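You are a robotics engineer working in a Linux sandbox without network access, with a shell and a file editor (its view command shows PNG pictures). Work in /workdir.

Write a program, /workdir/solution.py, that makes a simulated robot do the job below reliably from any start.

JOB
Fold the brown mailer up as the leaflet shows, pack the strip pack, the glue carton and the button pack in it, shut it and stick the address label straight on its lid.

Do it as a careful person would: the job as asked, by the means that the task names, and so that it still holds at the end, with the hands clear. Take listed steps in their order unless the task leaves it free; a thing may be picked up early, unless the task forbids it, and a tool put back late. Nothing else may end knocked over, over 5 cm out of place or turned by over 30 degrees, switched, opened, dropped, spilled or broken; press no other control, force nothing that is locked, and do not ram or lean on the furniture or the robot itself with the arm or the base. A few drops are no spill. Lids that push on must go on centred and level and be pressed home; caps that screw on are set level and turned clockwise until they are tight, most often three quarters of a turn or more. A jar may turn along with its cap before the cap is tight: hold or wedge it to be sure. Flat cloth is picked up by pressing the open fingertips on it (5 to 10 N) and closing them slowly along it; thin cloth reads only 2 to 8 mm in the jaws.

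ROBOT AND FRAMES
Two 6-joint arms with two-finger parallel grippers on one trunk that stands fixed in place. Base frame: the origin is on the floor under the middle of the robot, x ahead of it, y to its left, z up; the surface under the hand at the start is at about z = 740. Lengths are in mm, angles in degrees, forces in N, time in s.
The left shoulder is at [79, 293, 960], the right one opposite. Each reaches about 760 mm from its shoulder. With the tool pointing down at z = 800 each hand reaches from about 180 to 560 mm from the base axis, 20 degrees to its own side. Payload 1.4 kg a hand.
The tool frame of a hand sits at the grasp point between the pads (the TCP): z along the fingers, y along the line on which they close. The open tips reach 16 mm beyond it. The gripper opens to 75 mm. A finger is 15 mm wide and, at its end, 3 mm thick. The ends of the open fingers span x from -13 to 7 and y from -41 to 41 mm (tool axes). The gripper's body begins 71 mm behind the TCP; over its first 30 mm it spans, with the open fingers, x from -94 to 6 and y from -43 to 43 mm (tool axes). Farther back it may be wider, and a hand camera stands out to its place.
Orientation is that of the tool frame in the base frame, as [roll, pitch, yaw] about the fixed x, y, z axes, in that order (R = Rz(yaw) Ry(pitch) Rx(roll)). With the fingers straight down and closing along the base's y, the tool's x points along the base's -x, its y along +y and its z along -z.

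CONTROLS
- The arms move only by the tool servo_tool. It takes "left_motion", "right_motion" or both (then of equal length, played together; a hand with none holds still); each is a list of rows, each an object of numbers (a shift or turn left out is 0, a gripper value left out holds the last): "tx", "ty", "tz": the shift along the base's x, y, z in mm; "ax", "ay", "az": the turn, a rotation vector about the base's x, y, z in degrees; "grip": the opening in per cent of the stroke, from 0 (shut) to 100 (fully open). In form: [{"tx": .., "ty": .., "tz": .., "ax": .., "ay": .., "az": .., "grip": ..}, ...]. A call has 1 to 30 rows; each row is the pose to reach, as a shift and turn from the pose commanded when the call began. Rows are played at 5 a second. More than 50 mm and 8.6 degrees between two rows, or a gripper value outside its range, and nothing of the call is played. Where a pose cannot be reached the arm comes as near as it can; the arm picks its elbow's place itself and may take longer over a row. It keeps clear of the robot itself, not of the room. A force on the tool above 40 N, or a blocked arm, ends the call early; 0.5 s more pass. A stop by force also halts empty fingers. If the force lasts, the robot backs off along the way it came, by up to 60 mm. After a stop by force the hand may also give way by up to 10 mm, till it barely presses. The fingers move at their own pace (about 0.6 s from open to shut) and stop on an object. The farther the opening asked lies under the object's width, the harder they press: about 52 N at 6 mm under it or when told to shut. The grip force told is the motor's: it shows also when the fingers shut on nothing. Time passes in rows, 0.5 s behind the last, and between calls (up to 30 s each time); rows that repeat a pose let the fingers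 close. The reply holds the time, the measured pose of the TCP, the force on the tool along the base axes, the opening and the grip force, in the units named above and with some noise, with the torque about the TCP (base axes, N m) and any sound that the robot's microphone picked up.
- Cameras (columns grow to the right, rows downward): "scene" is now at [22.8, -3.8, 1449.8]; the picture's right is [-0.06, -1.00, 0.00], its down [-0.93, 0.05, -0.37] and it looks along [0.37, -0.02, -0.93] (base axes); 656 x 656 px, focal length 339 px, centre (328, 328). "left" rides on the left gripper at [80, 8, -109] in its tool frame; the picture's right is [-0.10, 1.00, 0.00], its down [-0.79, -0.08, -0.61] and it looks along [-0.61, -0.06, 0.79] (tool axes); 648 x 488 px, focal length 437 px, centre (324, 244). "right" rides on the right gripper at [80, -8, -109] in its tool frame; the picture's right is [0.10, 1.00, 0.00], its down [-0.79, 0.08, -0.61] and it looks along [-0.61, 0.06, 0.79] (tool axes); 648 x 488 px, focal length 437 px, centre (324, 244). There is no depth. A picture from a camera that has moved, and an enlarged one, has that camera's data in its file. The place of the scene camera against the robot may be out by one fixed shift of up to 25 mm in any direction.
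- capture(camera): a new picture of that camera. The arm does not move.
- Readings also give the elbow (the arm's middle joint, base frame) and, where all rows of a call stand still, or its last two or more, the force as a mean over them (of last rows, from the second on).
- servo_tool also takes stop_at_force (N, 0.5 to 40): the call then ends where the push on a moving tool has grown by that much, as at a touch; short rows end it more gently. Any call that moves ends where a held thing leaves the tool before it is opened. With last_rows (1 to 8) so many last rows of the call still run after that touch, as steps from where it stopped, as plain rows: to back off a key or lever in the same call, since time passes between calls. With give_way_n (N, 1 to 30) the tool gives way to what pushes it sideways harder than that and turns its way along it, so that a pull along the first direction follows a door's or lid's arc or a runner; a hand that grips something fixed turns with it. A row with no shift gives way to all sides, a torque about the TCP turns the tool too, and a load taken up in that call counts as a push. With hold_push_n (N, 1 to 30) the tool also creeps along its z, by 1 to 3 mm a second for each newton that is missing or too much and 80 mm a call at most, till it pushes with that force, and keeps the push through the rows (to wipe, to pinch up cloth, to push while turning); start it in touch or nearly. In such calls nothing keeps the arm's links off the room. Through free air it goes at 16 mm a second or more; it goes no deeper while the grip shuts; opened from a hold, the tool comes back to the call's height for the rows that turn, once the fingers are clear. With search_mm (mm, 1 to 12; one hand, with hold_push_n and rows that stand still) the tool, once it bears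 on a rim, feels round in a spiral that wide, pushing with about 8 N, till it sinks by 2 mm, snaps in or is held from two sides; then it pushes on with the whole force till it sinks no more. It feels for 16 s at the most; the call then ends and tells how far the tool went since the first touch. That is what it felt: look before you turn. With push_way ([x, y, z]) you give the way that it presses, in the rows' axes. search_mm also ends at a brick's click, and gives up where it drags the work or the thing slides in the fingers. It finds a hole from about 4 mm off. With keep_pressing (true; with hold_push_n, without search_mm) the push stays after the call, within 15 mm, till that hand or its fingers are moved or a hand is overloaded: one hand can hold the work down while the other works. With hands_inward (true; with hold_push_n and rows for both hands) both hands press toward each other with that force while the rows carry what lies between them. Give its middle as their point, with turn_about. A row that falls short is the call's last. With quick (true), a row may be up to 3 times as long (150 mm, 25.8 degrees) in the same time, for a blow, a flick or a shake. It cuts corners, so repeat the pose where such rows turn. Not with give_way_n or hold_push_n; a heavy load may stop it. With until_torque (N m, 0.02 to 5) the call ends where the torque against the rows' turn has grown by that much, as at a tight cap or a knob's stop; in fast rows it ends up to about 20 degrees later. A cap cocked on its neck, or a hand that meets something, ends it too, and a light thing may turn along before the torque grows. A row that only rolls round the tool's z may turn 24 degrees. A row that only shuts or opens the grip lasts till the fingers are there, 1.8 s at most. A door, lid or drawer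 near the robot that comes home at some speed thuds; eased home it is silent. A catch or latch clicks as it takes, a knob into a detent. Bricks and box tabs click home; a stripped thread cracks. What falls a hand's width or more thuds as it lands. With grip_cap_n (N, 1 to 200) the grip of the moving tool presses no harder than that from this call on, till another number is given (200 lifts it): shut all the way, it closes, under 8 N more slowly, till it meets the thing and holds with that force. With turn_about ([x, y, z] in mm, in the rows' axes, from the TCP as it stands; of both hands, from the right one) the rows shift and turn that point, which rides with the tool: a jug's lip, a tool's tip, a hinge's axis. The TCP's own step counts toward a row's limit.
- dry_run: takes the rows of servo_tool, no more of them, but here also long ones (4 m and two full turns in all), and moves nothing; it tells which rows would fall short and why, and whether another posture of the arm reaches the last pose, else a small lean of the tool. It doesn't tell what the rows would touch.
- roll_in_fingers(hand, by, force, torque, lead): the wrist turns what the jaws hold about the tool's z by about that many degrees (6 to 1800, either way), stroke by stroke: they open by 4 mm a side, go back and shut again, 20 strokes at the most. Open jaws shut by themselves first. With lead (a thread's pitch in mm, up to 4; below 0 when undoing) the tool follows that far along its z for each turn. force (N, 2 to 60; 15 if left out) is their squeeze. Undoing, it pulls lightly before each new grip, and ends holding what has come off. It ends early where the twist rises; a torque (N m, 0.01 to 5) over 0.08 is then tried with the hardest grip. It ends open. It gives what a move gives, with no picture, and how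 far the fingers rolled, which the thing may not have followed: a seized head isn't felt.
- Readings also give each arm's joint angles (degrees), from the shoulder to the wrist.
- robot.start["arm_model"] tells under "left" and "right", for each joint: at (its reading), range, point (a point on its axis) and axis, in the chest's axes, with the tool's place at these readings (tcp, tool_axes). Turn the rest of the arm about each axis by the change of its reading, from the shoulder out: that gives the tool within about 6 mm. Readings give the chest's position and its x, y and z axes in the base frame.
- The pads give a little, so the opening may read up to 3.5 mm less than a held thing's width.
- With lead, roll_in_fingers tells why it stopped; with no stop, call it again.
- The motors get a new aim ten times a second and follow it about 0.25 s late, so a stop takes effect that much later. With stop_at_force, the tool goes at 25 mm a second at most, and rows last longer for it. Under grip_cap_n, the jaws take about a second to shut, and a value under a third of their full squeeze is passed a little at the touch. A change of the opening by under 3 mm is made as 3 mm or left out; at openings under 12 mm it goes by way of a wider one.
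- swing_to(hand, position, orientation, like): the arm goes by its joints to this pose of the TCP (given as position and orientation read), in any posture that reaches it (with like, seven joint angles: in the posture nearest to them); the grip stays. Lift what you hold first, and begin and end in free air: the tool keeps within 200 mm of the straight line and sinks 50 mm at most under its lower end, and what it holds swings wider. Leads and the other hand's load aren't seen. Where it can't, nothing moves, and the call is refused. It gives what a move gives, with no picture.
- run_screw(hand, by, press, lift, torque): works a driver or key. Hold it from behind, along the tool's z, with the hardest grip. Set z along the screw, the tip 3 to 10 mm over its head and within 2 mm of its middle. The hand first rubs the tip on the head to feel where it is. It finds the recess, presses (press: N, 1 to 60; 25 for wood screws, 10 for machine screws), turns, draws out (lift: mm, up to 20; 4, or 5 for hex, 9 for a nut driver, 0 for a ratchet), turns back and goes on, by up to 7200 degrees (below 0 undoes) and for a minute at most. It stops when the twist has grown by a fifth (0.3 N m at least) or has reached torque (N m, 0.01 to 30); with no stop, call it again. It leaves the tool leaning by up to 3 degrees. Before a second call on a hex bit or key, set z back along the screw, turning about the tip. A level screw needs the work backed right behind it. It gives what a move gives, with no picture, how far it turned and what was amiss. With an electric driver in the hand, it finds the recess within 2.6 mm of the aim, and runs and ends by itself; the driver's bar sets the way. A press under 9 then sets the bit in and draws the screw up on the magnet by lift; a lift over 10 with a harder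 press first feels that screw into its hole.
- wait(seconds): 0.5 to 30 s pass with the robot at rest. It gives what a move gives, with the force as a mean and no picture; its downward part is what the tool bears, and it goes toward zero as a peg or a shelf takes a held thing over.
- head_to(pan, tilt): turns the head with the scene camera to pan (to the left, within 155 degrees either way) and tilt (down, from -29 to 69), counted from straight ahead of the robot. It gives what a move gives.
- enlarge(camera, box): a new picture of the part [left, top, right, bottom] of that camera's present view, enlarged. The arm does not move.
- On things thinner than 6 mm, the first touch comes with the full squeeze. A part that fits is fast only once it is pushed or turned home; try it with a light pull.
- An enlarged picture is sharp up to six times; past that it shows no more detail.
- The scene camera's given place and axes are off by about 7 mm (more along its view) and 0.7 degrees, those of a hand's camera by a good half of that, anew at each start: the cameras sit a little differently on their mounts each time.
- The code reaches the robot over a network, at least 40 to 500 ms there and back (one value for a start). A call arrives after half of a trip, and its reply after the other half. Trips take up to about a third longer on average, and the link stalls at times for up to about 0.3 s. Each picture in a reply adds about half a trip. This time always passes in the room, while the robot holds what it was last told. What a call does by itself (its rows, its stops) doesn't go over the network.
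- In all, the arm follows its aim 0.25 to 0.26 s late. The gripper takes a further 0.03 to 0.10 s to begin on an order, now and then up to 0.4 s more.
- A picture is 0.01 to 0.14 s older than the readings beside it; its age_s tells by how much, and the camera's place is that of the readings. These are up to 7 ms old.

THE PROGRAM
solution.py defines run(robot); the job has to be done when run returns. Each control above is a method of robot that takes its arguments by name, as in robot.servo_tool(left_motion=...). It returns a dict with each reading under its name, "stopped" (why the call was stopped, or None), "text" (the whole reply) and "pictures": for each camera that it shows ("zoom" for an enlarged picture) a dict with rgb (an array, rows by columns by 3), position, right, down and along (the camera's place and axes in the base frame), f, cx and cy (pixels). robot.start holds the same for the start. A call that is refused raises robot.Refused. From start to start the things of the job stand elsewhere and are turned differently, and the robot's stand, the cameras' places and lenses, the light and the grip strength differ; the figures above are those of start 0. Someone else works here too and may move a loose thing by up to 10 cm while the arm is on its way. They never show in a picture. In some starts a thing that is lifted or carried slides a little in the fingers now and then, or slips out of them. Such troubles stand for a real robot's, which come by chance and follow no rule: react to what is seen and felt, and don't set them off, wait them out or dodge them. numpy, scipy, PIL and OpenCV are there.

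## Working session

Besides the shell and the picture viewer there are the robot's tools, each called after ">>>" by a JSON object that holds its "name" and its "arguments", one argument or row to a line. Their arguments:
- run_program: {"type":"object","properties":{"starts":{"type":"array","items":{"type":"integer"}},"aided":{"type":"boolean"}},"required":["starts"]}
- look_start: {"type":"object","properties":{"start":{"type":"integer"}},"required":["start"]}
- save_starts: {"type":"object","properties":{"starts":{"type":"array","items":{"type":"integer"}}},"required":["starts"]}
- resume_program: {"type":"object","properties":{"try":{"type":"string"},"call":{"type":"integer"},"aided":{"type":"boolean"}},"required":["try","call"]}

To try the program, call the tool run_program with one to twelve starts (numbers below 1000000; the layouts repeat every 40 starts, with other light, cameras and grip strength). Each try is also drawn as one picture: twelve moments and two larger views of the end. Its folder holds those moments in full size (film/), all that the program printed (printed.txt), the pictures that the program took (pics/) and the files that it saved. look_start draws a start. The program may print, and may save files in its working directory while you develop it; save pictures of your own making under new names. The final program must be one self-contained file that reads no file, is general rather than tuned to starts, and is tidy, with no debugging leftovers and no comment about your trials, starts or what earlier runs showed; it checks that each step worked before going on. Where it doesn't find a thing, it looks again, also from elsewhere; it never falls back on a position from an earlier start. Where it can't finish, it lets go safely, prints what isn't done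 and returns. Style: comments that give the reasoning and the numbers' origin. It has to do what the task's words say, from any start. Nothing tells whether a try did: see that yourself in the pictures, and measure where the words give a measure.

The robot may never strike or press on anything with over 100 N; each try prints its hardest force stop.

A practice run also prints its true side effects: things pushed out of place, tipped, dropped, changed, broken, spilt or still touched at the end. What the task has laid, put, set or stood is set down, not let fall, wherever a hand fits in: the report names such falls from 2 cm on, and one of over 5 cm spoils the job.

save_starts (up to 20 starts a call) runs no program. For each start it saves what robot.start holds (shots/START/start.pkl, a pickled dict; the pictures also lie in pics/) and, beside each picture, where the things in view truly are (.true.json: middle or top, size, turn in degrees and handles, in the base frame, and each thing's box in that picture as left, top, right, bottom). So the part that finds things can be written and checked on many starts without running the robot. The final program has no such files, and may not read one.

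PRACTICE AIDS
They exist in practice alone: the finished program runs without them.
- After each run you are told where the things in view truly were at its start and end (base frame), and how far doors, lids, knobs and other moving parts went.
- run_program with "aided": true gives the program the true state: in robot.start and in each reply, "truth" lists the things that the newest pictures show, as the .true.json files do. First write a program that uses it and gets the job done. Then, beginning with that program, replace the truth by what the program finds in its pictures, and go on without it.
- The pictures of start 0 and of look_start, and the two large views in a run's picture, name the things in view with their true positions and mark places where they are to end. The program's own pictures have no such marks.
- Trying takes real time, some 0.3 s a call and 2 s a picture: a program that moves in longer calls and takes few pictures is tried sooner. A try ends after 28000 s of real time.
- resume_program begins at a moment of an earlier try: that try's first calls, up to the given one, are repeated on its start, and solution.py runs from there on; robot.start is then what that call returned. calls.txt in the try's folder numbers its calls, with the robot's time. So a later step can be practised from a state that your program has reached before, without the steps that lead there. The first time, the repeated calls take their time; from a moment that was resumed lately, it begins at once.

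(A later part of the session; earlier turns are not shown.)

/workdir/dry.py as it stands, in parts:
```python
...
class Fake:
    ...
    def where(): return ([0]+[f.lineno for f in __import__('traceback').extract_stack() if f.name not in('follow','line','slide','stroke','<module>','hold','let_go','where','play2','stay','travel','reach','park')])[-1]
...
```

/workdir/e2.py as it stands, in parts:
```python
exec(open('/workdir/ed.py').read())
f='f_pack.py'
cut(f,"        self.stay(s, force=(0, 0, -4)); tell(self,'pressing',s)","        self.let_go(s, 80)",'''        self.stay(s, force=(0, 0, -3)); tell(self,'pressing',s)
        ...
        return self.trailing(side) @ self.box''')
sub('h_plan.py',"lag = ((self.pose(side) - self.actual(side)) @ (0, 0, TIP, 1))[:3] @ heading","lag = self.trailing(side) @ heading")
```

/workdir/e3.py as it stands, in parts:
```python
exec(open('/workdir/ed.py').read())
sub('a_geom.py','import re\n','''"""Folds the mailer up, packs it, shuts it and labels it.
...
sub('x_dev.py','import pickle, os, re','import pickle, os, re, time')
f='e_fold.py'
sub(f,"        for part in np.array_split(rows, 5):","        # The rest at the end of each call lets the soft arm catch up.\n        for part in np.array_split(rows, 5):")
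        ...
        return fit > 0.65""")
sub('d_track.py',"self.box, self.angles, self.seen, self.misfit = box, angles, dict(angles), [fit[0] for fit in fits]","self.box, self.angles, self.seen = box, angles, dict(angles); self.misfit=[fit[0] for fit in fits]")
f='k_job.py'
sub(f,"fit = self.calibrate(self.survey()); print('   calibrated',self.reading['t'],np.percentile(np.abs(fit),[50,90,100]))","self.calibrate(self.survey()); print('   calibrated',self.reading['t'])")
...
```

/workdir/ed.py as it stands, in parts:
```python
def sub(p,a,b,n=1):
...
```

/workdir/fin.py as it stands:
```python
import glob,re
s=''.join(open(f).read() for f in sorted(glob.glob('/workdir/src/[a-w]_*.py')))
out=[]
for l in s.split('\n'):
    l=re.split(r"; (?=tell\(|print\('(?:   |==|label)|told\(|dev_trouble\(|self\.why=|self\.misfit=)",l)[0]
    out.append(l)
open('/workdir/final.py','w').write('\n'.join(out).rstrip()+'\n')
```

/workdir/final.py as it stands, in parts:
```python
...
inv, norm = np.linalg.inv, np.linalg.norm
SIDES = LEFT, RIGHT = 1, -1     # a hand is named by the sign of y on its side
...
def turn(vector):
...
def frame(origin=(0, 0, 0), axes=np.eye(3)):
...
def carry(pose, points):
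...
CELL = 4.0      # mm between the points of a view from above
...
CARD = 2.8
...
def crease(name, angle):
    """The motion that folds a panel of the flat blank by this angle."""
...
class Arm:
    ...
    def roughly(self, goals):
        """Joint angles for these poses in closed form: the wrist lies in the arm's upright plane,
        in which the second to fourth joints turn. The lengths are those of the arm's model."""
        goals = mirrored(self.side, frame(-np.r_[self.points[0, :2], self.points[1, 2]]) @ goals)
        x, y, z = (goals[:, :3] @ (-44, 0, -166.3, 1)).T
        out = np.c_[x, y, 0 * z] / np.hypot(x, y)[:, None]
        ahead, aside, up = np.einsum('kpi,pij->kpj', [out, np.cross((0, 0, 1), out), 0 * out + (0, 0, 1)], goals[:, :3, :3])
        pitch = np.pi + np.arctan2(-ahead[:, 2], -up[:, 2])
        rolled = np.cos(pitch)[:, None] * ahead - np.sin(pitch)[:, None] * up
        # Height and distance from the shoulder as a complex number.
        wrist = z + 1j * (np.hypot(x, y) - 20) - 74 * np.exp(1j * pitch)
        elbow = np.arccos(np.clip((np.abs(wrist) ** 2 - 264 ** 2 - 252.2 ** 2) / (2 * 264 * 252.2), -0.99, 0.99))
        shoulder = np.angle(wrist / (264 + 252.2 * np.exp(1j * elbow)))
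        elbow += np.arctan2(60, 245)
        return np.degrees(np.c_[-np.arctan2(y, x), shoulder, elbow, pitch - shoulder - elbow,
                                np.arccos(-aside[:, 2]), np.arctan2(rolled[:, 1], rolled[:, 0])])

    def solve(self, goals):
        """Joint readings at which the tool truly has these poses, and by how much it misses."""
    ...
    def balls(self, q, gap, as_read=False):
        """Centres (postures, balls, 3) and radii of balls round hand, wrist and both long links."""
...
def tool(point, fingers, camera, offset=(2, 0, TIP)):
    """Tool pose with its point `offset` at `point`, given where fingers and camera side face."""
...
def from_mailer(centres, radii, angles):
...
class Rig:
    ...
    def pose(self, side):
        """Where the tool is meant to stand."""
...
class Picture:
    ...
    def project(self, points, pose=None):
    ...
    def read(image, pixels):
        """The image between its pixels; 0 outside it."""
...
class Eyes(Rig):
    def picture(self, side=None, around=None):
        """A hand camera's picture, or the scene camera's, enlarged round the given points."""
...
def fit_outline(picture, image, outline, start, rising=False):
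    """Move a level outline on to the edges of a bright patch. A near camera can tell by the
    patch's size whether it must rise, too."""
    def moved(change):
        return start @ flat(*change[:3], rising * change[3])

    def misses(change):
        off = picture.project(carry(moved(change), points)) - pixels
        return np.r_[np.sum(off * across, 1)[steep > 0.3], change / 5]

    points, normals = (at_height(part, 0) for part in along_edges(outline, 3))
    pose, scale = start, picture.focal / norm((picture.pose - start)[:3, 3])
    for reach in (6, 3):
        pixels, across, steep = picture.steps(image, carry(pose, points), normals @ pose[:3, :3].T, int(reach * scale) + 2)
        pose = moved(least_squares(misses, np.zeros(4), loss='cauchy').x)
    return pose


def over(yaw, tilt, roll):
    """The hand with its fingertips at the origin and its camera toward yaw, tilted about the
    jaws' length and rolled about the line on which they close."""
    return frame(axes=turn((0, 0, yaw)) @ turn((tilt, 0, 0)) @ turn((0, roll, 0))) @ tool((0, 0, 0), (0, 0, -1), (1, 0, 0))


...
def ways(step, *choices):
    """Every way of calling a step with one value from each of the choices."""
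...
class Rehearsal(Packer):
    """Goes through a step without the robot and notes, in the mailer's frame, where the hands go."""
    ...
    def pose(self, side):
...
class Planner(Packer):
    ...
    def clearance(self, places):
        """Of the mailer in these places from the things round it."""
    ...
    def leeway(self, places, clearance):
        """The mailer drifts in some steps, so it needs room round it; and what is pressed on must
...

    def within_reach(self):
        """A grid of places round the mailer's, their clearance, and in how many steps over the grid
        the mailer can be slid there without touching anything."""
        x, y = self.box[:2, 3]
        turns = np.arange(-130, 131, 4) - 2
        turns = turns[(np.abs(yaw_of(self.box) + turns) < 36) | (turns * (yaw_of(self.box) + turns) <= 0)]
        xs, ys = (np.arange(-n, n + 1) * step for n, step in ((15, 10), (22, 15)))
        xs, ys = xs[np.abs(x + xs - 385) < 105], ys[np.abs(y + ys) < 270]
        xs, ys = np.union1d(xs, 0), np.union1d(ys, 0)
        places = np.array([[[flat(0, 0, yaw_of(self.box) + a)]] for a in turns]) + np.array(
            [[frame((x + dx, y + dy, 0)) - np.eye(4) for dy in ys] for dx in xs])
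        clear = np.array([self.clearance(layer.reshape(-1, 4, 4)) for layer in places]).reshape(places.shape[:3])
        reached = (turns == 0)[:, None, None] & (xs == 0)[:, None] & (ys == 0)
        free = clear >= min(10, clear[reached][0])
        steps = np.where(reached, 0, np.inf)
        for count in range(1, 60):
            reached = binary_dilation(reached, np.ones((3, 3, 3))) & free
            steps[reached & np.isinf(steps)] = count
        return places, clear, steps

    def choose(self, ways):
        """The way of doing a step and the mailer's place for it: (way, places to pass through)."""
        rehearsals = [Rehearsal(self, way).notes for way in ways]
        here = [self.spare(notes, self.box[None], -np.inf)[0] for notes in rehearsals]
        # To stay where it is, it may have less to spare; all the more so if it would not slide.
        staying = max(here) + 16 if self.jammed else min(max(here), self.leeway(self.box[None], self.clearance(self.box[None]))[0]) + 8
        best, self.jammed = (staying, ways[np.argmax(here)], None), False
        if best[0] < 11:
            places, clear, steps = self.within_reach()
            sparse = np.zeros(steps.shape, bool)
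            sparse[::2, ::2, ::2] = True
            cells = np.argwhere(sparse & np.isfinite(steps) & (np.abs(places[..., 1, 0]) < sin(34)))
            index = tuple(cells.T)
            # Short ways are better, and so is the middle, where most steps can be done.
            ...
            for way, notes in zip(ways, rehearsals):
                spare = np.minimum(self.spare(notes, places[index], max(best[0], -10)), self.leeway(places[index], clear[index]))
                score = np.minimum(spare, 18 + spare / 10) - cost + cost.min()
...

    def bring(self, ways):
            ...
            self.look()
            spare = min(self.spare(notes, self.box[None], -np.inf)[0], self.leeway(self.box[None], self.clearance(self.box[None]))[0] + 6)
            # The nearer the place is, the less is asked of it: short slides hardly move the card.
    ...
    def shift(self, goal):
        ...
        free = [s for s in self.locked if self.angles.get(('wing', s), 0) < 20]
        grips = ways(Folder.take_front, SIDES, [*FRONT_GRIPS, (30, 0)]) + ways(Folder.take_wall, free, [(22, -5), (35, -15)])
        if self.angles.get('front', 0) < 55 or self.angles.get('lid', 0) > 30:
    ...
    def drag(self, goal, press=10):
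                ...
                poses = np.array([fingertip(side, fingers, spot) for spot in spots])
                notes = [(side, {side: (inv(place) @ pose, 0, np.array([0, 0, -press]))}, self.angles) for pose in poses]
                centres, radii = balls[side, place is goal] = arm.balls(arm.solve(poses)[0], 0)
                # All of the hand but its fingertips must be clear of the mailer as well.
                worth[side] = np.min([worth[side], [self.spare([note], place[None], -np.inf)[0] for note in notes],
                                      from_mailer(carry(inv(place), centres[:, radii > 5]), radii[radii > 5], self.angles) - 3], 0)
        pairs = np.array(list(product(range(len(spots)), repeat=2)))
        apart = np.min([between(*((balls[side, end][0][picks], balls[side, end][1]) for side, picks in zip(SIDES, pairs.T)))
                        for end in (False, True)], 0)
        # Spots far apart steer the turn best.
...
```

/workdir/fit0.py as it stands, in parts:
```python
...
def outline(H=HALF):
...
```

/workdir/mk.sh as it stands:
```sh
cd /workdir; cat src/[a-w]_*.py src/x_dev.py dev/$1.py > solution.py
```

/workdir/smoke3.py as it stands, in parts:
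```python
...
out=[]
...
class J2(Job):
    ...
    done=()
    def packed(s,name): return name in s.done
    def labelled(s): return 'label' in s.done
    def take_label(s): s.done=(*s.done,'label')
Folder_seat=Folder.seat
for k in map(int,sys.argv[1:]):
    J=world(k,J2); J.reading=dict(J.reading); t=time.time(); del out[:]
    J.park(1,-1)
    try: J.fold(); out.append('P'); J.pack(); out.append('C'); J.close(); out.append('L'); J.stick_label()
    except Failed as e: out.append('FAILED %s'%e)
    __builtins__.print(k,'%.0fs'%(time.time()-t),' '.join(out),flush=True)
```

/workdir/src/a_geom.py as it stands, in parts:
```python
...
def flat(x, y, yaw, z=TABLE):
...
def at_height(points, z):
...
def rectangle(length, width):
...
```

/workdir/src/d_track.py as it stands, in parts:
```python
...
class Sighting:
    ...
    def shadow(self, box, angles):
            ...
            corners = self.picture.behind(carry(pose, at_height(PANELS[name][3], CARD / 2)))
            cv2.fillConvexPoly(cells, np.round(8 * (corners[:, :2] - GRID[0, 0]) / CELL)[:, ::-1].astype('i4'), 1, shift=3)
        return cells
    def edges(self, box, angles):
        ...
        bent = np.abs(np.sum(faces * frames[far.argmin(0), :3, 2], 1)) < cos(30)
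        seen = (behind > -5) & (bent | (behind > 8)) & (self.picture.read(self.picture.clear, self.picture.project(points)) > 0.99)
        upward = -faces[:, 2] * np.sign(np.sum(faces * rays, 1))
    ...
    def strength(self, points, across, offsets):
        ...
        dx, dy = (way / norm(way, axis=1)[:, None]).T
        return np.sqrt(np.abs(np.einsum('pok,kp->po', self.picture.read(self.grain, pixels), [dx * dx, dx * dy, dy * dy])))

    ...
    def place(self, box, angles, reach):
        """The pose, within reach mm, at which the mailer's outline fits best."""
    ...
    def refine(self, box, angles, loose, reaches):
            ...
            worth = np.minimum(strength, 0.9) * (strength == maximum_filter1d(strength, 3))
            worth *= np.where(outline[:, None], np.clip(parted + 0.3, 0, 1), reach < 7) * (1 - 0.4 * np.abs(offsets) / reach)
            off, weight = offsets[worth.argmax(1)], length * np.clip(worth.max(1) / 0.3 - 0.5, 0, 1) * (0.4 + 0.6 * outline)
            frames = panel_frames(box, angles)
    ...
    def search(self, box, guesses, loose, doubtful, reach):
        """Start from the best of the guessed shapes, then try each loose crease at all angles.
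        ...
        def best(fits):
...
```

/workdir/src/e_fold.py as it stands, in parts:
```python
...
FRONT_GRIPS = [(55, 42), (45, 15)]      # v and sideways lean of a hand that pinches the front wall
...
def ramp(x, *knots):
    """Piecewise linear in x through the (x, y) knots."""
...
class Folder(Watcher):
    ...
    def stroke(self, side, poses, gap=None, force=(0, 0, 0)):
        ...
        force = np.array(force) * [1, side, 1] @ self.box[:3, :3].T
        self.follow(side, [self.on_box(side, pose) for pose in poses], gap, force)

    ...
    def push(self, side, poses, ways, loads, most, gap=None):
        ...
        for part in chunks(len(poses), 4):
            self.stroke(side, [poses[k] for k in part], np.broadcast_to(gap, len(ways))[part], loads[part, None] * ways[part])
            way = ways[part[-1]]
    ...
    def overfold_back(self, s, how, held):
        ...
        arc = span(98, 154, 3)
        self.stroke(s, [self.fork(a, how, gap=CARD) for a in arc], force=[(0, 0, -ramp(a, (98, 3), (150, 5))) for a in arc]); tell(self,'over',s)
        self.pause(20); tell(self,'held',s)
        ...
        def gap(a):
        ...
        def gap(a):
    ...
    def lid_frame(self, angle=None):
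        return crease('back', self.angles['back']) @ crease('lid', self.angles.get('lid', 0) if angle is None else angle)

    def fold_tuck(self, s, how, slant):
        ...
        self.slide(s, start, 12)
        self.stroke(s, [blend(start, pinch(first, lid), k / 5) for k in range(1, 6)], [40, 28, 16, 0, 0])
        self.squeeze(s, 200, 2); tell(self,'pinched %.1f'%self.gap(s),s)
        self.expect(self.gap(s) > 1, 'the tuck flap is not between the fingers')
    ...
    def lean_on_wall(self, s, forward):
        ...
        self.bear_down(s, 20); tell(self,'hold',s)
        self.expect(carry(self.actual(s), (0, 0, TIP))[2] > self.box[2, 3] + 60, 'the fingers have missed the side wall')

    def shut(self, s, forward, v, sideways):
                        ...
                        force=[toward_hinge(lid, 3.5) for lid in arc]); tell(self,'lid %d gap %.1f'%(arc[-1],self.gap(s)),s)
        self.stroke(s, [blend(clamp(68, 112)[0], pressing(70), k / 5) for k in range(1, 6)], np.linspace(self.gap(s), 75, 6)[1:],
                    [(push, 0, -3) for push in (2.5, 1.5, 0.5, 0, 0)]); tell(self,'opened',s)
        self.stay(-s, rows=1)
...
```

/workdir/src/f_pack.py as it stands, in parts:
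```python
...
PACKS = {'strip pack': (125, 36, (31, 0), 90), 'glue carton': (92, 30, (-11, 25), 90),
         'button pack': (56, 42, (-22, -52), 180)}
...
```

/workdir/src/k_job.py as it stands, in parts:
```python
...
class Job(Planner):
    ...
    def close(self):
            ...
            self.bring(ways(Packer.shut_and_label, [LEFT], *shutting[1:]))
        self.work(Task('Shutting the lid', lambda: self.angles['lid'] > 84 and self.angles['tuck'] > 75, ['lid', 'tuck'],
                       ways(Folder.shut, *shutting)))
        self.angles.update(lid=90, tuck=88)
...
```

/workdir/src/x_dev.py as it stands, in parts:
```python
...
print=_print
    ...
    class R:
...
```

```bash
cd /workdir && cp final.py final_a.py && cat > e4.py <<'E'
exec(open('/workdir/ed.py').read())
import glob,os
def wrap(a,b,indent):
    """break the line between a and b"""
    hits=[f for f in glob.glob('/workdir/src/[a-w]_*.py') if a+' '+b in open(f).read()]; assert len(hits)==1,(a,hits)
    sub(os.path.basename(hits[0]),a+' '+b,a+'\n'+' '*indent+b)
wrap("0 * out + (0, 0, 1)],","goals[:, :3, :3])",37)
sub('b_arm.py',"""        return self.push > 12 and self.effort > 0.6 and bool(re.search(self.name + r' hand(\\): the force| out of reach)', trouble))""",
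"""        return (self.push > 12 and self.effort > 0.6
                and bool(re.search(self.name + r' hand(\\): the force| out of reach)', trouble)))""")
wrap("/ CELL)[:, ::-1].astype('i4'),","1, shift=3)",31)
sub('d_track.py',"seen = (behind > -5) & (bent | (behind > 8)) & (self.picture.read(self.picture.clear, self.picture.project(points)) > 0.99)",
"seen = ((behind > -5) & (bent | (behind > 8))\n                & (self.picture.read(self.picture.clear, self.picture.project(points)) > 0.99))")
wrap("self.picture.read(self.grain, pixels),","[dx * dx, dx * dy, dy * dy])))",40)
sub('d_track.py',"worth *= np.where(outline[:, None], np.clip(parted + 0.3, 0, 1), reach < 7) * (1 - 0.4 * np.abs(offsets) / reach)",
"worth *= (np.where(outline[:, None], np.clip(parted + 0.3, 0, 1), reach < 7)\n                      * (1 - 0.4 * np.abs(offsets) / reach))")
sub('d_track.py',"off, weight = offsets[worth.argmax(1)], length * np.clip","off = offsets[worth.argmax(1)]\n            weight = length * np.clip")
wrap("np.broadcast_to(gap, len(ways))[part],","loads[part, None] * ways[part])",24)
wrap("gap=CARD) for a in arc],","force=[(0, 0, -ramp(a, (98, 3)",20)
sub('e_fold.py',"        return crease('back', self.angles['back']) @ crease('lid', self.angles.get('lid', 0) if angle is None else angle)",
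"        angle = self.angles.get('lid', 0) if angle is None else angle\n        return crease('back', self.angles['back']) @ crease('lid', angle)")
wrap("self.box[2, 3] + 60,","'the fingers have missed the side wall')",20)
sub('e_fold.py',"for k in range(1, 6)], np.linspace(self.gap(s), 75, 6)[1:],\n                    [(push","for k in range(1, 6)],\n                    np.linspace(self.gap(s), 75, 6)[1:], [(push")
wrap("normals @ pose[:3, :3].T,","int(reach * scale) + 2)",46)
sub('f_pack.py',"    return frame(axes=turn((0, 0, yaw)) @ turn((tilt, 0, 0)) @ turn((0, roll, 0))) @ tool((0, 0, 0), (0, 0, -1), (1, 0, 0))",
"    axes = turn((0, 0, yaw)) @ turn((tilt, 0, 0)) @ turn((0, roll, 0))\n    return frame(axes=axes) @ tool((0, 0, 0), (0, 0, -1), (1, 0, 0))")
f='h_plan.py'
sub(f,"    def within_reach(self):","    def leeway_here(self):\n        return self.leeway(self.box[None], self.clearance(self.box[None]))[0]\n\n    def within_reach(self):")
sub(f,"min(max(here), self.leeway(self.box[None], self.clearance(self.box[None]))[0]) + 8","min(max(here), self.leeway_here()) + 8")
sub(f,"-np.inf)[0], self.leeway(self.box[None], self.clearance(self.box[None]))[0] + 6)","-np.inf)[0], self.leeway_here() + 6)")
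wrap("max(best[0], -10)),","self.leeway(places[index], clear[index]))",35)
sub(f,"grips = ways(Folder.take_front, SIDES, [*FRONT_GRIPS, (30, 0)]) + ways(Folder.take_wall, free, [(22, -5), (35, -15)])",
"grips = (ways(Folder.take_front, SIDES, [*FRONT_GRIPS, (30, 0)])\n                 + ways(Folder.take_wall, free, [(22, -5), (35, -15)]))")
wrap("np.array([0, 0, -press]))}, self.angles)","for pose in poses]",25)
sub(f,"""                worth[side] = np.min([worth[side], [self.spare([note], place[None], -np.inf)[0] for note in notes],
                                      from_mailer(carry(inv(place), centres[:, radii > 5]), radii[radii > 5], self.angles) - 3], 0)""",
"""                clear = from_mailer(carry(inv(place), centres[:, radii > 5]), radii[radii > 5], self.angles) - 3
                spare = [self.spare([note], place[None], -np.inf)[0] for note in notes]
                worth[side] = np.min([worth[side], spare, clear], 0)""")
sub(f,"""balls[side, end][1]) for side, picks in zip(SIDES, pairs.T)))
                        for end in (False, True)], 0)""","""balls[side, end][1])
                                  for side, picks in zip(SIDES, pairs.T))) for end in (False, True)], 0)""")
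sub('k_job.py',"""> 75, ['lid', 'tuck'],
                       ways(Folder.shut""","""> 75,
                       ['lid', 'tuck'], ways(Folder.shut""")
E
python3 e4.py && python3 fin.py && awk 'length>120{print NR": "$0}' final.py; cat > lint.py <<'E'
import ast,re,collections,builtins,symtable
s=open('/workdir/final.py').read(); T=ast.parse(s)
words=collections.Counter([n.id for n in ast.walk(T) if isinstance(n,ast.Name) and isinstance(n.ctx,ast.Load)]+[n.attr for n in ast.walk(T) if isinstance(n,ast.Attribute) and isinstance(n.ctx,ast.Load)])
for n in ast.walk(T):
    if isinstance(n,(ast.FunctionDef,ast.ClassDef)) and not words[n.name] and n.name not in('run','__init__'): print('unused def',n.name)
    if isinstance(n,ast.alias) and not words[n.asname or n.name]: print('unused import',n.name)
    if isinstance(n,ast.Attribute) and isinstance(n.ctx,ast.Store) and not words[n.attr]: print('unused attr',n.attr)
    if isinstance(n,ast.Name) and isinstance(n.ctx,ast.Store) and not words[n.id] and n.id!='_': print('unused name',n.id,n.lineno)
    if isinstance(n,ast.FunctionDef):
        loads={m.id for m in ast.walk(n) if isinstance(m,ast.Name) and isinstance(m.ctx,ast.Load)}
        for a in [a.arg for a in n.args.args]+[m.id for m in ast.walk(n) if isinstance(m,ast.Name) and isinstance(m.ctx,ast.Store)]:
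            if a not in loads and a not in('self','_'): print('unused in',n.name,a)
top=symtable.symtable(s,'f','exec'); G={x.get_name() for x in top.get_symbols() if x.is_assigned() or x.is_imported() or x.is_namespace()}|set(dir(builtins))
def walk(t):
    for x in t.get_symbols():
        if x.is_global() and x.get_name() not in G: print('undefined',x.get_name(),t.get_name())
    for c in t.get_children(): walk(c)
walk(top)
E
python3 lint.py; sed -n 1,12p plan.py | cut -c1-220
```

```text
exec(open('/workdir/dry.py').read())
import time
def A(**k):
    a={}
    for n,v in k.items():
        if n in('front','back','lid','tuck'): a[n]=v
        elif n=='ears': a.update({(w+' ear',s):v for w in('front','back') for s in(1,-1)})
        elif n=='rolled':
            for s in v: a.update({('outer',s):90,('top',s):81,('inner',s):99})
        elif n=='wings':
            for s in v: a[('wing',s)]=100
    return a
```

```bash
cd /workdir && sh mk.sh f1 && python3 - <<'E'
s=open('smoke3.py').read()
s=s.replace("    def packed(s,name): return name in s.done\n","""    def packed(s,name):
        l,w,(u,v),yaw=PACKS[name]; off=0 if name+'d' in s.done else {'s':(0,24,0),'g':(0,17,0),'b':(0,-15,0)}[name[0]]
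        s.inside=carry(flat(u,v,yaw,CARD),at_height(rectangle(l,w),16))+off; return name in s.done
    def attempt(s,what,options,creases=()):
        way=Job.attempt(s,what,options,creases)
        if what.startswith('Drawing'):
            s.done=(*s.done,way.args[0][0]+'d'); R=Rehearsal(s,way); side=-1 if way.args[0][0][0]=='b' else 1
            cl=[]
            for sd,hands,ang in R.notes:
                if sd==side:
                    c,r=s.arms[sd].balls(s.arms[sd].solve([s.box@hands[sd][0]])[0],0); cl.append(from_mailer(carry(inv(s.box),c),r,ang)[0])
            out.append('(%s clear %.0f spare %s)'%(what[12:17],min(cl),s.why))
        return way
""")
open('smoke4.py','w').write(s)
E
(python3 smoke4.py 3 & python3 smoke4.py 13 & python3 smoke4.py 37 & wait); nproc
```

```text
13 195s > . . . . . . . . . Rolling a0 > > . . . P . . (strip clear 15 spare (26,)) . . (glue  clear 7 spare (26,)) . > . (butto clear 15 spare (-34, 21)) C > . > . . > . L . .
3 211s > . front2 > . . . > . . > . . Rolling a0 > . . . P . . (strip clear 15 spare (32,)) . . (glue  clear 7 spare (38,)) . > . (butto clear 14 spare (-52, 20)) C > . > . . > . L . .
37 215s > . > . . > . . . . . > . . > . . . P . . (strip clear 15 spare (32,)) . . (glue  clear 7 spare (39,)) . > . (butto clear 15 spare (-54, 20)) C > . > . . > > . L . .
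2
```

```bash
cd /workdir && python3 fin.py && cp final.py solution.py && cp final.py final_v1.py && python3 -c "import solution"
```

```text
(no output)
```

>>> {"name": "run_program", "arguments": {
  "starts": [1000,1001,1002,1003,1004,1007,1010,1012,1014,1016,1018,1020]
}}

```text
start 1000: the program ran to its end; ended at 1807 s after 694 calls; force stops 0; side effects: none; picture: runs/112_start1000/film.png
truly, at the start (base frame, mm): brown mailer middle [429.0, -120.0, 741.0], turned -103.0 degrees; strip pack middle [549.0, 396.0, 757.0], turned -36.0 degrees; brown mailer inside top [433.0, -121.0, 743.0], turned -103.0 degrees; glue carton middle [505.0, 335.0, 757.0], turned -36.0 degrees; button pack middle [461.0, 275.0, 757.0], turned -36.0 degrees; address label middle [430.0, -448.0, 815.0], turned -96.0 degrees; label feeder middle [463.0, -451.0, 777.0], turned -96.0 degrees; brown mailer right inner wall middle [380.0, -339.0, 741.0], turned to 0.0 degrees (shut 90.0, open 0.0); brown mailer right wall top middle [389.0, -301.0, 741.0], turned to 0.0 degrees (shut 90.0, open 0.0); brown mailer right front ear middle [300.0, -230.0, 741.0], turned to -0.0 degrees (shut 90.0, open 0.0); brown mailer right outer wall middle [398.0, -262.0, 741.0], turned to 0.0 degrees (shut 90.0, open 0.0); order picking board middle [505.0, 335.0, 744.0], turned -36.0 degrees; brown mailer right back ear middle [499.0, -274.0, 741.0], turned to 0.0 degrees (shut 90.0, open 0.0); brown mailer front wall middle [329.0, -98.0, 741.0], turned to 0.0 degrees (shut 90.0, open 0.0)
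truly, at the end (base frame, mm): brown mailer middle [413.0, -22.0, 741.0], turned -71.0 degrees; strip pack middle [443.0, -7.0, 751.0], turned -70.0 degrees; button pack middle [411.0, -80.0, 751.0], turned 19.0 degrees; address label middle [420.0, -43.0, 814.0], turned -70.0 degrees; label feeder middle [463.0, -451.0, 777.0], turned -96.0 degrees; order picking board middle [507.0, 337.0, 744.0], turned -36.0 degrees; brown mailer right front ear middle [413.0, -134.0, 777.0], turned to 89.6 degrees (shut 90.0, open 0.0); brown mailer right wall top middle [448.0, -122.0, 814.0], turned to 92.4 degrees (shut 90.0, open 0.0); brown mailer right outer wall middle [449.0, -125.0, 778.0], turned to 89.6 degrees (shut 90.0, open 0.0); brown mailer right inner wall middle [447.0, -118.0, 778.0], turned to 87.1 degrees (shut 90.0, open 0.0); brown mailer left wall top middle [378.0, 77.0, 815.0], turned to 88.0 degrees (shut 90.0, open 0.0); brown mailer right lid wing middle [445.0, -109.0, 785.0], turned to 100.3 degrees (shut 90.0, open 0.0); brown mailer left outer wall middle [377.0, 80.0, 778.0], turned to 89.6 degrees (shut 90.0, open 0.0); brown mailer left inner wall middle [379.0, 73.0, 779.0], turned to 91.5 degrees (shut 90.0, open 0.0); brown mailer left front ear middle [343.0, 64.0, 777.0], turned to 89.6 degrees (shut 90.0, open 0.0); brown mailer left lid wing middle [383.0, 65.0, 785.0], turned to 100.5 degrees (shut 90.0, open 0.0)
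truly, parts that move: brown mailer right inner wall turns from 90 (shut) to 0 (open) degrees: 0 at the start, -0.4 to 107.1 on the way, 87.1 at the end; brown mailer right wall top turns from 90 (shut) to 0 (open) degrees: 0 at the start, -0.5 to 99.6 on the way, 92.4 at the end; brown mailer right front ear turns from 90 (shut) to 0 (open) degrees: -0 at the start, -0.6 to 171.5 on the way, 89.6 at the end; brown mailer right outer wall turns from 90 (shut) to 0 (open) degrees: 0 at the start, -2.7 to 90.4 on the way, 89.6 at the end; brown mailer right back ear turns from 90 (shut) to 0 (open) degrees: 0 at the start, -7.9 to 157.7 on the way, 89.6 at the end; brown mailer front wall turns from 90 (shut) to 0 (open) degrees: 0 at the start, 0 to 118.4 on the way, 89.4 at the end; brown mailer left inner wall turns from 90 (shut) to 0 (open) degrees: 0 at the start, -1 to 109.5 on the way, 91.5 at the end; brown mailer left front ear turns from 90 (shut) to 0 (open) degrees: -0 at the start, -0 to 154.3 on the way, 89.6 at the end
The mailer is folded, packed, shut and labelled.

start 1001: the program ran to its end; ended at 1878 s after 718 calls; force stops 1, the hardest at 40 N; side effects: none; picture: runs/112_start1001/film.png
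truly, at the start (base frame, mm): brown mailer middle [455.0, -73.0, 741.0], turned -171.0 degrees; strip pack middle [546.0, 253.0, 757.0], turned 127.0 degrees; brown mailer inside top [456.0, -77.0, 743.0], turned -171.0 degrees; glue carton middle [606.0, 298.0, 757.0], turned 127.0 degrees; button pack middle [666.0, 342.0, 757.0], turned 127.0 degrees; address label middle [410.0, -497.0, 815.0], turned -107.0 degrees; label feeder middle [442.0, -507.0, 777.0], turned -107.0 degrees; brown mailer right lid wing middle [364.0, -295.0, 741.0], turned to 0.0 degrees (shut 90.0, open 0.0); brown mailer tuck flap middle [503.0, -372.0, 741.0], turned to 0.0 degrees (shut 90.0, open 0.0); brown mailer right back ear middle [338.0, -195.0, 741.0], turned to 0.0 degrees (shut 90.0, open 0.0); brown mailer lid middle [487.0, -275.0, 741.0], turned to 0.0 degrees (shut 90.0, open 0.0); brown mailer back wall middle [471.0, -175.0, 741.0], turned to -0.0 degrees (shut 90.0, open 0.0); brown mailer right inner wall middle [234.0, -108.0, 741.0], turned to 0.0 degrees (shut 90.0, open 0.0); brown mailer right wall top middle [272.0, -102.0, 741.0], turned to 0.0 degrees (shut 90.0, open 0.0); brown mailer right outer wall middle [312.0, -96.0, 741.0], turned to 0.0 degrees (shut 90.0, open 0.0)
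truly, at the end (base frame, mm): brown mailer middle [429.0, -28.0, 741.0], turned -68.0 degrees; button pack middle [430.0, -86.0, 751.0], turned 112.0 degrees; address label middle [429.0, -47.0, 814.0], turned -68.0 degrees; label feeder middle [441.0, -507.0, 777.0], turned -107.0 degrees; brown mailer right front ear middle [434.0, -139.0, 777.0], turned to 89.6 degrees (shut 90.0, open 0.0); brown mailer right wall top middle [468.0, -125.0, 814.0], turned to 92.2 degrees (shut 90.0, open 0.0); brown mailer right outer wall middle [469.0, -128.0, 778.0], turned to 89.6 degrees (shut 90.0, open 0.0); brown mailer right inner wall middle [466.0, -122.0, 778.0], turned to 87.2 degrees (shut 90.0, open 0.0); brown mailer right lid wing middle [464.0, -115.0, 785.0], turned to 95.7 degrees (shut 90.0, open 0.0); brown mailer left wall top middle [390.0, 70.0, 815.0], turned to 88.0 degrees (shut 90.0, open 0.0); order picking board middle [606.0, 297.0, 744.0], turned 127.0 degrees; brown mailer left outer wall middle [388.0, 73.0, 778.0], turned to 89.6 degrees (shut 90.0, open 0.0); brown mailer front wall middle [367.0, -53.0, 778.0], turned to 89.4 degrees (shut 90.0, open 0.0); brown mailer tuck flap middle [369.0, -51.0, 777.0], turned to 88.5 degrees (shut 90.0, open 0.0); brown mailer left inner wall middle [391.0, 66.0, 779.0], turned to 91.4 degrees (shut 90.0, open 0.0); brown mailer left lid wing middle [395.0, 59.0, 785.0], turned to 98.0 degrees (shut 90.0, open 0.0)
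truly, parts that move: brown mailer right lid wing turns from 90 (shut) to 0 (open) degrees: 0 at the start, -14.6 to 172 on the way, 95.7 at the end; brown mailer tuck flap turns from 90 (shut) to 0 (open) degrees: 0 at the start, 0 to 114.4 on the way, 88.5 at the end; brown mailer right back ear turns from 90 (shut) to 0 (open) degrees: 0 at the start, -20.1 to 157.1 on the way, 89.6 at the end; brown mailer lid turns from 90 (shut) to 0 (open) degrees: 0 at the start, -1.5 to 91.1 on the way, 91.1 at the end; brown mailer back wall turns from 90 (shut) to 0 (open) degrees: -0 at the start, -0.1 to 144.8 on the way, 90.9 at the end; brown mailer right inner wall turns from 90 (shut) to 0 (open) degrees: 0 at the start, 0 to 107.7 on the way, 87.2 at the end; brown mailer right wall top turns from 90 (shut) to 0 (open) degrees: 0 at the start, 0 to 99.6 on the way, 92.2 at the end; brown mailer right outer wall turns from 90 (shut) to 0 (open) degrees: 0 at the start, -2 to 90.3 on the way, 89.6 at the end
The mailer is folded, packed, shut and labelled.

start 1002: the program ran to its end; ended at 1937 s after 798 calls; force stops 1, the hardest at 40 N; side effects: none; picture: runs/112_start1002/film.png
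truly, at the start (base frame, mm): brown mailer middle [449.0, 100.0, 741.0], turned -170.0 degrees; strip pack middle [354.0, 518.0, 757.0], turned 11.0 degrees; brown mailer inside top [449.0, 96.0, 743.0], turned -170.0 degrees; glue carton middle [368.0, 445.0, 757.0], turned 11.0 degrees; button pack middle [382.0, 371.0, 757.0], turned 11.0 degrees; address label middle [368.0, -359.0, 815.0], turned -85.0 degrees; label feeder middle [401.0, -356.0, 777.0], turned -85.0 degrees; order picking board middle [368.0, 445.0, 744.0], turned 11.0 degrees; brown mailer right lid wing middle [360.0, -124.0, 741.0], turned to 0.0 degrees (shut 90.0, open 0.0); brown mailer tuck flap middle [500.0, -198.0, 741.0], turned to 0.0 degrees (shut 90.0, open 0.0); brown mailer lid middle [483.0, -102.0, 741.0], turned to 0.0 degrees (shut 90.0, open 0.0); brown mailer right back ear middle [333.0, -24.0, 741.0], turned to 0.0 degrees (shut 90.0, open 0.0); brown mailer back wall middle [466.0, -2.0, 741.0], turned to -0.0 degrees (shut 90.0, open 0.0)
truly, at the end (base frame, mm): brown mailer middle [423.0, -27.0, 741.0], turned -71.0 degrees; button pack middle [419.0, -85.0, 751.0], turned 20.0 degrees; address label middle [424.0, -46.0, 814.0], turned -71.0 degrees; label feeder middle [401.0, -356.0, 777.0], turned -85.0 degrees; order picking board middle [369.0, 445.0, 744.0], turned 11.0 degrees; brown mailer right front ear middle [423.0, -139.0, 777.0], turned to 89.6 degrees (shut 90.0, open 0.0); brown mailer right wall top middle [458.0, -127.0, 814.0], turned to 93.8 degrees (shut 90.0, open 0.0); brown mailer right outer wall middle [459.0, -130.0, 778.0], turned to 89.6 degrees (shut 90.0, open 0.0); brown mailer right inner wall middle [456.0, -123.0, 778.0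], turned to 85.6 degrees (shut 90.0, open 0.0); brown mailer right lid wing middle [454.0, -114.0, 785.0], turned to 99.7 degrees (shut 90.0, open 0.0); brown mailer left wall top middle [388.0, 72.0, 815.0], turned to 88.0 degrees (shut 90.0, open 0.0); brown mailer left outer wall middle [386.0, 75.0, 778.0], turned to 89.6 degrees (shut 90.0, open 0.0); brown mailer left inner wall middle [389.0, 68.0, 779.0], turned to 91.5 degrees (shut 90.0, open 0.0); brown mailer front wall middle [359.0, -50.0, 778.0], turned to 89.3 degrees (shut 90.0, open 0.0); brown mailer left front ear middle [353.0, 59.0, 777.0], turned to 89.6 degrees (shut 90.0, open 0.0); brown mailer left lid wing middle [392.0, 60.0, 785.0], turned to 99.7 degrees (shut 90.0, open 0.0)
truly, parts that move: brown mailer right lid wing turns from 90 (shut) to 0 (open) degrees: 0 at the start, -0.1 to 172 on the way, 99.7 at the end; brown mailer tuck flap turns from 90 (shut) to 0 (open) degrees: 0 at the start, 0 to 114.2 on the way, 88.6 at the end; brown mailer lid turns from 90 (shut) to 0 (open) degrees: 0 at the start, -1.3 to 91.5 on the way, 91 at the end; brown mailer right back ear turns from 90 (shut) to 0 (open) degrees: 0 at the start, -9.2 to 160 on the way, 89.6 at the end; brown mailer back wall turns from 90 (shut) to 0 (open) degrees: -0 at the start, -0 to 145.3 on the way, 91 at the end; brown mailer right front ear turns from 90 (shut) to 0 (open) degrees: -0 at the start, -0.6 to 169 on the way, 89.6 at the end; brown mailer front wall turns from 90 (shut) to 0 (open) degrees: 0 at the start, 0 to 125.2 on the way, 89.3 at the end; brown mailer right outer wall turns from 90 (shut) to 0 (open) degrees: 0 at the start, -3.4 to 90.4 on the way, 89.6 at the end
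The mailer is folded, packed, shut and labelled.

start 1003: the program ran to its end; ended at 1992 s after 747 calls; force stops 0; side effects: none; picture: runs/112_start1003/film.png
truly, at the start (base frame, mm): brown mailer middle [364.0, 138.0, 741.0], turned -113.0 degrees; strip pack middle [411.0, 486.0, 757.0], turned 79.0 degrees; brown mailer inside top [367.0, 136.0, 743.0], turned -113.0 degrees; glue carton middle [484.0, 472.0, 757.0], turned 79.0 degrees; button pack middle [558.0, 458.0, 757.0], turned 79.0 degrees; brown mailer left front ear middle [324.0, 302.0, 741.0], turned to -0.0 degrees (shut 90.0, open 0.0); brown mailer right outer wall middle [306.0, 5.0, 741.0], turned to 0.0 degrees (shut 90.0, open 0.0); brown mailer right front ear middle [217.0, 54.0, 741.0], turned to -0.0 degrees (shut 90.0, open 0.0); brown mailer right wall top middle [290.0, -32.0, 741.0], turned to 0.0 degrees (shut 90.0, open 0.0); brown mailer left wall top middle [437.0, 307.0, 741.0], turned to 0.0 degrees (shut 90.0, open 0.0); brown mailer left inner wall middle [453.0, 343.0, 741.0], turned to 0.0 degrees (shut 90.0, open 0.0); brown mailer left outer wall middle [421.0, 271.0, 741.0], turned to 0.0 degrees (shut 90.0, open 0.0); brown mailer right inner wall middle [275.0, -68.0, 741.0], turned to 0.0 degrees (shut 90.0, open 0.0); brown mailer front wall middle [269.0, 179.0, 741.0], turned to 0.0 degrees (shut 90.0, open 0.0); brown mailer right back ear middle [403.0, -27.0, 741.0], turned to 0.0 degrees (shut 90.0, open 0.0); order picking board middle [484.0, 472.0, 744.0], turned 79.0 degrees
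truly, at the end (base frame, mm): brown mailer middle [461.0, 11.0, 741.0], turned -69.0 degrees; button pack middle [465.0, -45.0, 751.0], turned 22.0 degrees; address label middle [467.0, -11.0, 814.0], turned -70.0 degrees; label feeder middle [462.0, -301.0, 777.0], turned -79.0 degrees; order picking board middle [486.0, 472.0, 744.0], turned 79.0 degrees; brown mailer left wall top middle [424.0, 109.0, 815.0], turned to 87.4 degrees (shut 90.0, open 0.0); brown mailer left outer wall middle [423.0, 113.0, 778.0], turned to 89.6 degrees (shut 90.0, open 0.0); brown mailer left inner wall middle [425.0, 106.0, 779.0], turned to 92.0 degrees (shut 90.0, open 0.0); brown mailer left lid wing middle [428.0, 102.0, 785.0], turned to 90.1 degrees (shut 90.0, open 0.0); brown mailer left front ear middle [389.0, 96.0, 777.0], turned to 89.6 degrees (shut 90.0, open 0.0); brown mailer right front ear middle [465.0, -100.0, 777.0], turned to 89.6 degrees (shut 90.0, open 0.0); brown mailer right wall top middle [499.0, -87.0, 814.0], turned to 91.3 degrees (shut 90.0, open 0.0); brown mailer right outer wall middle [500.0, -90.0, 778.0], turned to 89.6 degrees (shut 90.0, open 0.0); brown mailer right inner wall middle [498.0, -83.0, 778.0], turned to 88.2 degrees (shut 90.0, open 0.0); brown mailer right lid wing middle [495.0, -74.0, 785.0], turned to 100.2 degrees (shut 90.0, open 0.0); brown mailer front wall middle [399.0, -13.0, 778.0], turned to 89.4 degrees (shut 90.0, open 0.0)
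truly, parts that move: brown mailer left front ear turns from 90 (shut) to 0 (open) degrees: -0 at the start, -0 to 160.5 on the way, 89.6 at the end; brown mailer right outer wall turns from 90 (shut) to 0 (open) degrees: 0 at the start, -0.4 to 90.4 on the way, 89.6 at the end; brown mailer right front ear turns from 90 (shut) to 0 (open) degrees: -0 at the start, -0.7 to 167.5 on the way, 89.6 at the end; brown mailer right wall top turns from 90 (shut) to 0 (open) degrees: 0 at the start, 0 to 99.6 on the way, 91.3 at the end; brown mailer left wall top turns from 90 (shut) to 0 (open) degrees: 0 at the start, -1 to 93.9 on the way, 87.4 at the end; brown mailer left inner wall turns from 90 (shut) to 0 (open) degrees: 0 at the start, -0.7 to 109.2 on the way, 92 at the end; brown mailer left outer wall turns from 90 (shut) to 0 (open) degrees: 0 at the start, -0.6 to 90.4 on the way, 89.6 at the end; brown mailer right inner wall turns from 90 (shut) to 0 (open) degrees: 0 at the start, -0.1 to 109.8 on the way, 88.2 at the end
Looking at the mailer: an arm was stopped on its way
The mailer is folded, packed, shut and labelled.

start 1004: the program ran to its end; ended at 2105 s after 772 calls; force stops 1, the hardest at 40 N; side effects: none; picture: runs/112_start1004/film.png
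truly, at the start (base frame, mm): brown mailer middle [318.0, 147.0, 741.0], turned -86.0 degrees; strip pack middle [511.0, 438.0, 757.0], turned 94.0 degrees; brown mailer inside top [322.0, 148.0, 743.0], turned -86.0 degrees; glue carton middle [585.0, 443.0, 757.0], turned 94.0 degrees; button pack middle [660.0, 449.0, 757.0], turned 94.0 degrees; address label middle [411.0, -287.0, 815.0], turned -101.0 degrees; brown mailer right front ear middle [226.0, 6.0, 741.0], turned to -0.0 degrees (shut 90.0, open 0.0); brown mailer right outer wall middle [328.0, 3.0, 741.0], turned to 0.0 degrees (shut 90.0, open 0.0); brown mailer right wall top middle [331.0, -37.0, 741.0], turned to 0.0 degrees (shut 90.0, open 0.0); brown mailer right inner wall middle [334.0, -76.0, 741.0], turned to 0.0 degrees (shut 90.0, open 0.0); brown mailer left inner wall middle [303.0, 371.0, 741.0], turned to 0.0 degrees (shut 90.0, open 0.0); brown mailer front wall middle [216.0, 140.0, 741.0], turned to 0.0 degrees (shut 90.0, open 0.0); brown mailer left wall top middle [306.0, 332.0, 741.0], turned to 0.0 degrees (shut 90.0, open 0.0); brown mailer right back ear middle [429.0, 20.0, 741.0], turned to 0.0 degrees (shut 90.0, open 0.0); brown mailer left outer wall middle [308.0, 292.0, 741.0], turned to 0.0 degrees (shut 90.0, open 0.0); brown mailer left back ear middle [411.0, 289.0, 741.0], turned to 0.0 degrees (shut 90.0, open 0.0)
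truly, at the end (base frame, mm): brown mailer middle [468.0, 15.0, 741.0], turned -74.0 degrees; button pack middle [461.0, -42.0, 751.0], turned 106.0 degrees; address label middle [472.0, -9.0, 814.0], turned -75.0 degrees; label feeder middle [443.0, -294.0, 777.0], turned -101.0 degrees; brown mailer left wall top middle [439.0, 116.0, 815.0], turned to 87.3 degrees (shut 90.0, open 0.0); order picking board middle [586.0, 443.0, 744.0], turned 94.0 degrees; brown mailer left outer wall middle [438.0, 119.0, 778.0], turned to 89.6 degrees (shut 90.0, open 0.0); brown mailer left front ear middle [404.0, 106.0, 777.0], turned to 89.6 degrees (shut 90.0, open 0.0); brown mailer left inner wall middle [440.0, 112.0, 779.0], turned to 92.2 degrees (shut 90.0, open 0.0); brown mailer left lid wing middle [444.0, 103.0, 785.0], turned to 100.7 degrees (shut 90.0, open 0.0); brown mailer right front ear middle [462.0, -96.0, 777.0], turned to 89.6 degrees (shut 90.0, open 0.0); brown mailer right wall top middle [497.0, -86.0, 815.0], turned to 88.4 degrees (shut 90.0, open 0.0); brown mailer right outer wall middle [498.0, -89.0, 778.0], turned to 89.6 degrees (shut 90.0, open 0.0); brown mailer right inner wall middle [496.0, -83.0, 779.0], turned to 91.0 degrees (shut 90.0, open 0.0); brown mailer right lid wing middle [494.0, -74.0, 785.0], turned to 98.5 degrees (shut 90.0, open 0.0); brown mailer lid middle [469.0, 15.0, 812.0], turned to 91.2 degrees (shut 90.0, open 0.0)
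truly, parts that move: brown mailer right front ear turns from 90 (shut) to 0 (open) degrees: -0 at the start, -1 to 156.7 on the way, 89.6 at the end; brown mailer right outer wall turns from 90 (shut) to 0 (open) degrees: 0 at the start, -1.1 to 90.3 on the way, 89.6 at the end; brown mailer right wall top turns from 90 (shut) to 0 (open) degrees: 0 at the start, -0.2 to 99.7 on the way, 88.4 at the end; brown mailer right inner wall turns from 90 (shut) to 0 (open) degrees: 0 at the start, -0.3 to 108.5 on the way, 91 at the end; brown mailer left inner wall turns from 90 (shut) to 0 (open) degrees: 0 at the start, -0.9 to 110.1 on the way, 92.2 at the end; brown mailer front wall turns from 90 (shut) to 0 (open) degrees: 0 at the start, 0 to 122.1 on the way, 89.4 at the end; brown mailer left wall top turns from 90 (shut) to 0 (open) degrees: 0 at the start, -1.2 to 91.1 on the way, 87.3 at the end; brown mailer right back ear turns from 90 (shut) to 0 (open) degrees: 0 at the start, -19.2 to 155 on the way, 89.6 at the end
Folding back: an arm was stopped on its way
The mailer is folded, packed, shut and labelled.

start 1007: the program ran to its end; ended at 1951 s after 793 calls; force stops 0; side effects: none; picture: runs/112_start1007/film.png
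truly, at the start (base frame, mm): brown mailer middle [317.0, 0.0, 741.0], turned -106.0 degrees; strip pack middle [677.0, 385.0, 757.0], turned -53.0 degrees; brown mailer inside top [321.0, -1.0, 743.0], turned -106.0 degrees; glue carton middle [617.0, 340.0, 757.0], turned -53.0 degrees; button pack middle [558.0, 295.0, 757.0], turned -53.0 degrees; address label middle [388.0, -397.0, 815.0], turned -97.0 degrees; brown mailer right outer wall middle [278.0, -139.0, 741.0], turned to 0.0 degrees (shut 90.0, open 0.0); brown mailer right front ear middle [183.0, -102.0, 741.0], turned to -0.0 degrees (shut 90.0, open 0.0); brown mailer right wall top middle [267.0, -178.0, 741.0], turned to 0.0 degrees (shut 90.0, open 0.0); brown mailer front wall middle [218.0, 28.0, 741.0], turned to 0.0 degrees (shut 90.0, open 0.0); brown mailer right inner wall middle [256.0, -216.0, 741.0], turned to 0.0 degrees (shut 90.0, open 0.0); brown mailer right back ear middle [378.0, -157.0, 741.0], turned to 0.0 degrees (shut 90.0, open 0.0); brown mailer back wall middle [416.0, -28.0, 741.0], turned to -0.0 degrees (shut 90.0, open 0.0); brown mailer right lid wing middle [481.0, -175.0, 741.0], turned to 0.0 degrees (shut 90.0, open 0.0); brown mailer left outer wall middle [356.0, 140.0, 741.0], turned to 0.0 degrees (shut 90.0, open 0.0); brown mailer left front ear middle [255.0, 158.0, 741.0], turned to -0.0 degrees (shut 90.0, open 0.0)
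truly, at the end (base frame, mm): brown mailer middle [441.0, -19.0, 741.0], turned -69.0 degrees; button pack middle [438.0, -77.0, 751.0], turned 22.0 degrees; address label middle [445.0, -40.0, 814.0], turned -68.0 degrees; label feeder middle [421.0, -401.0, 777.0], turned -97.0 degrees; brown mailer right front ear middle [445.0, -131.0, 777.0], turned to 89.6 degrees (shut 90.0, open 0.0); brown mailer right wall top middle [479.0, -117.0, 815.0], turned to 88.9 degrees (shut 90.0, open 0.0); brown mailer right outer wall middle [480.0, -121.0, 778.0], turned to 89.6 degrees (shut 90.0, open 0.0); order picking board middle [618.0, 340.0, 744.0], turned -53.0 degrees; brown mailer right inner wall middle [478.0, -114.0, 779.0], turned to 90.5 degrees (shut 90.0, open 0.0); brown mailer left wall top middle [402.0, 78.0, 815.0], turned to 86.9 degrees (shut 90.0, open 0.0); brown mailer right lid wing middle [475.0, -104.0, 785.0], turned to 102.9 degrees (shut 90.0, open 0.0); brown mailer left outer wall middle [401.0, 82.0, 778.0], turned to 89.6 degrees (shut 90.0, open 0.0); brown mailer left inner wall middle [404.0, 75.0, 779.0], turned to 92.5 degrees (shut 90.0, open 0.0); brown mailer left lid wing middle [408.0, 67.0, 785.0], turned to 99.8 degrees (shut 90.0, open 0.0); brown mailer left front ear middle [368.0, 65.0, 777.0], turned to 89.6 degrees (shut 90.0, open 0.0); brown mailer front wall middle [378.0, -44.0, 778.0], turned to 89.4 degrees (shut 90.0, open 0.0)
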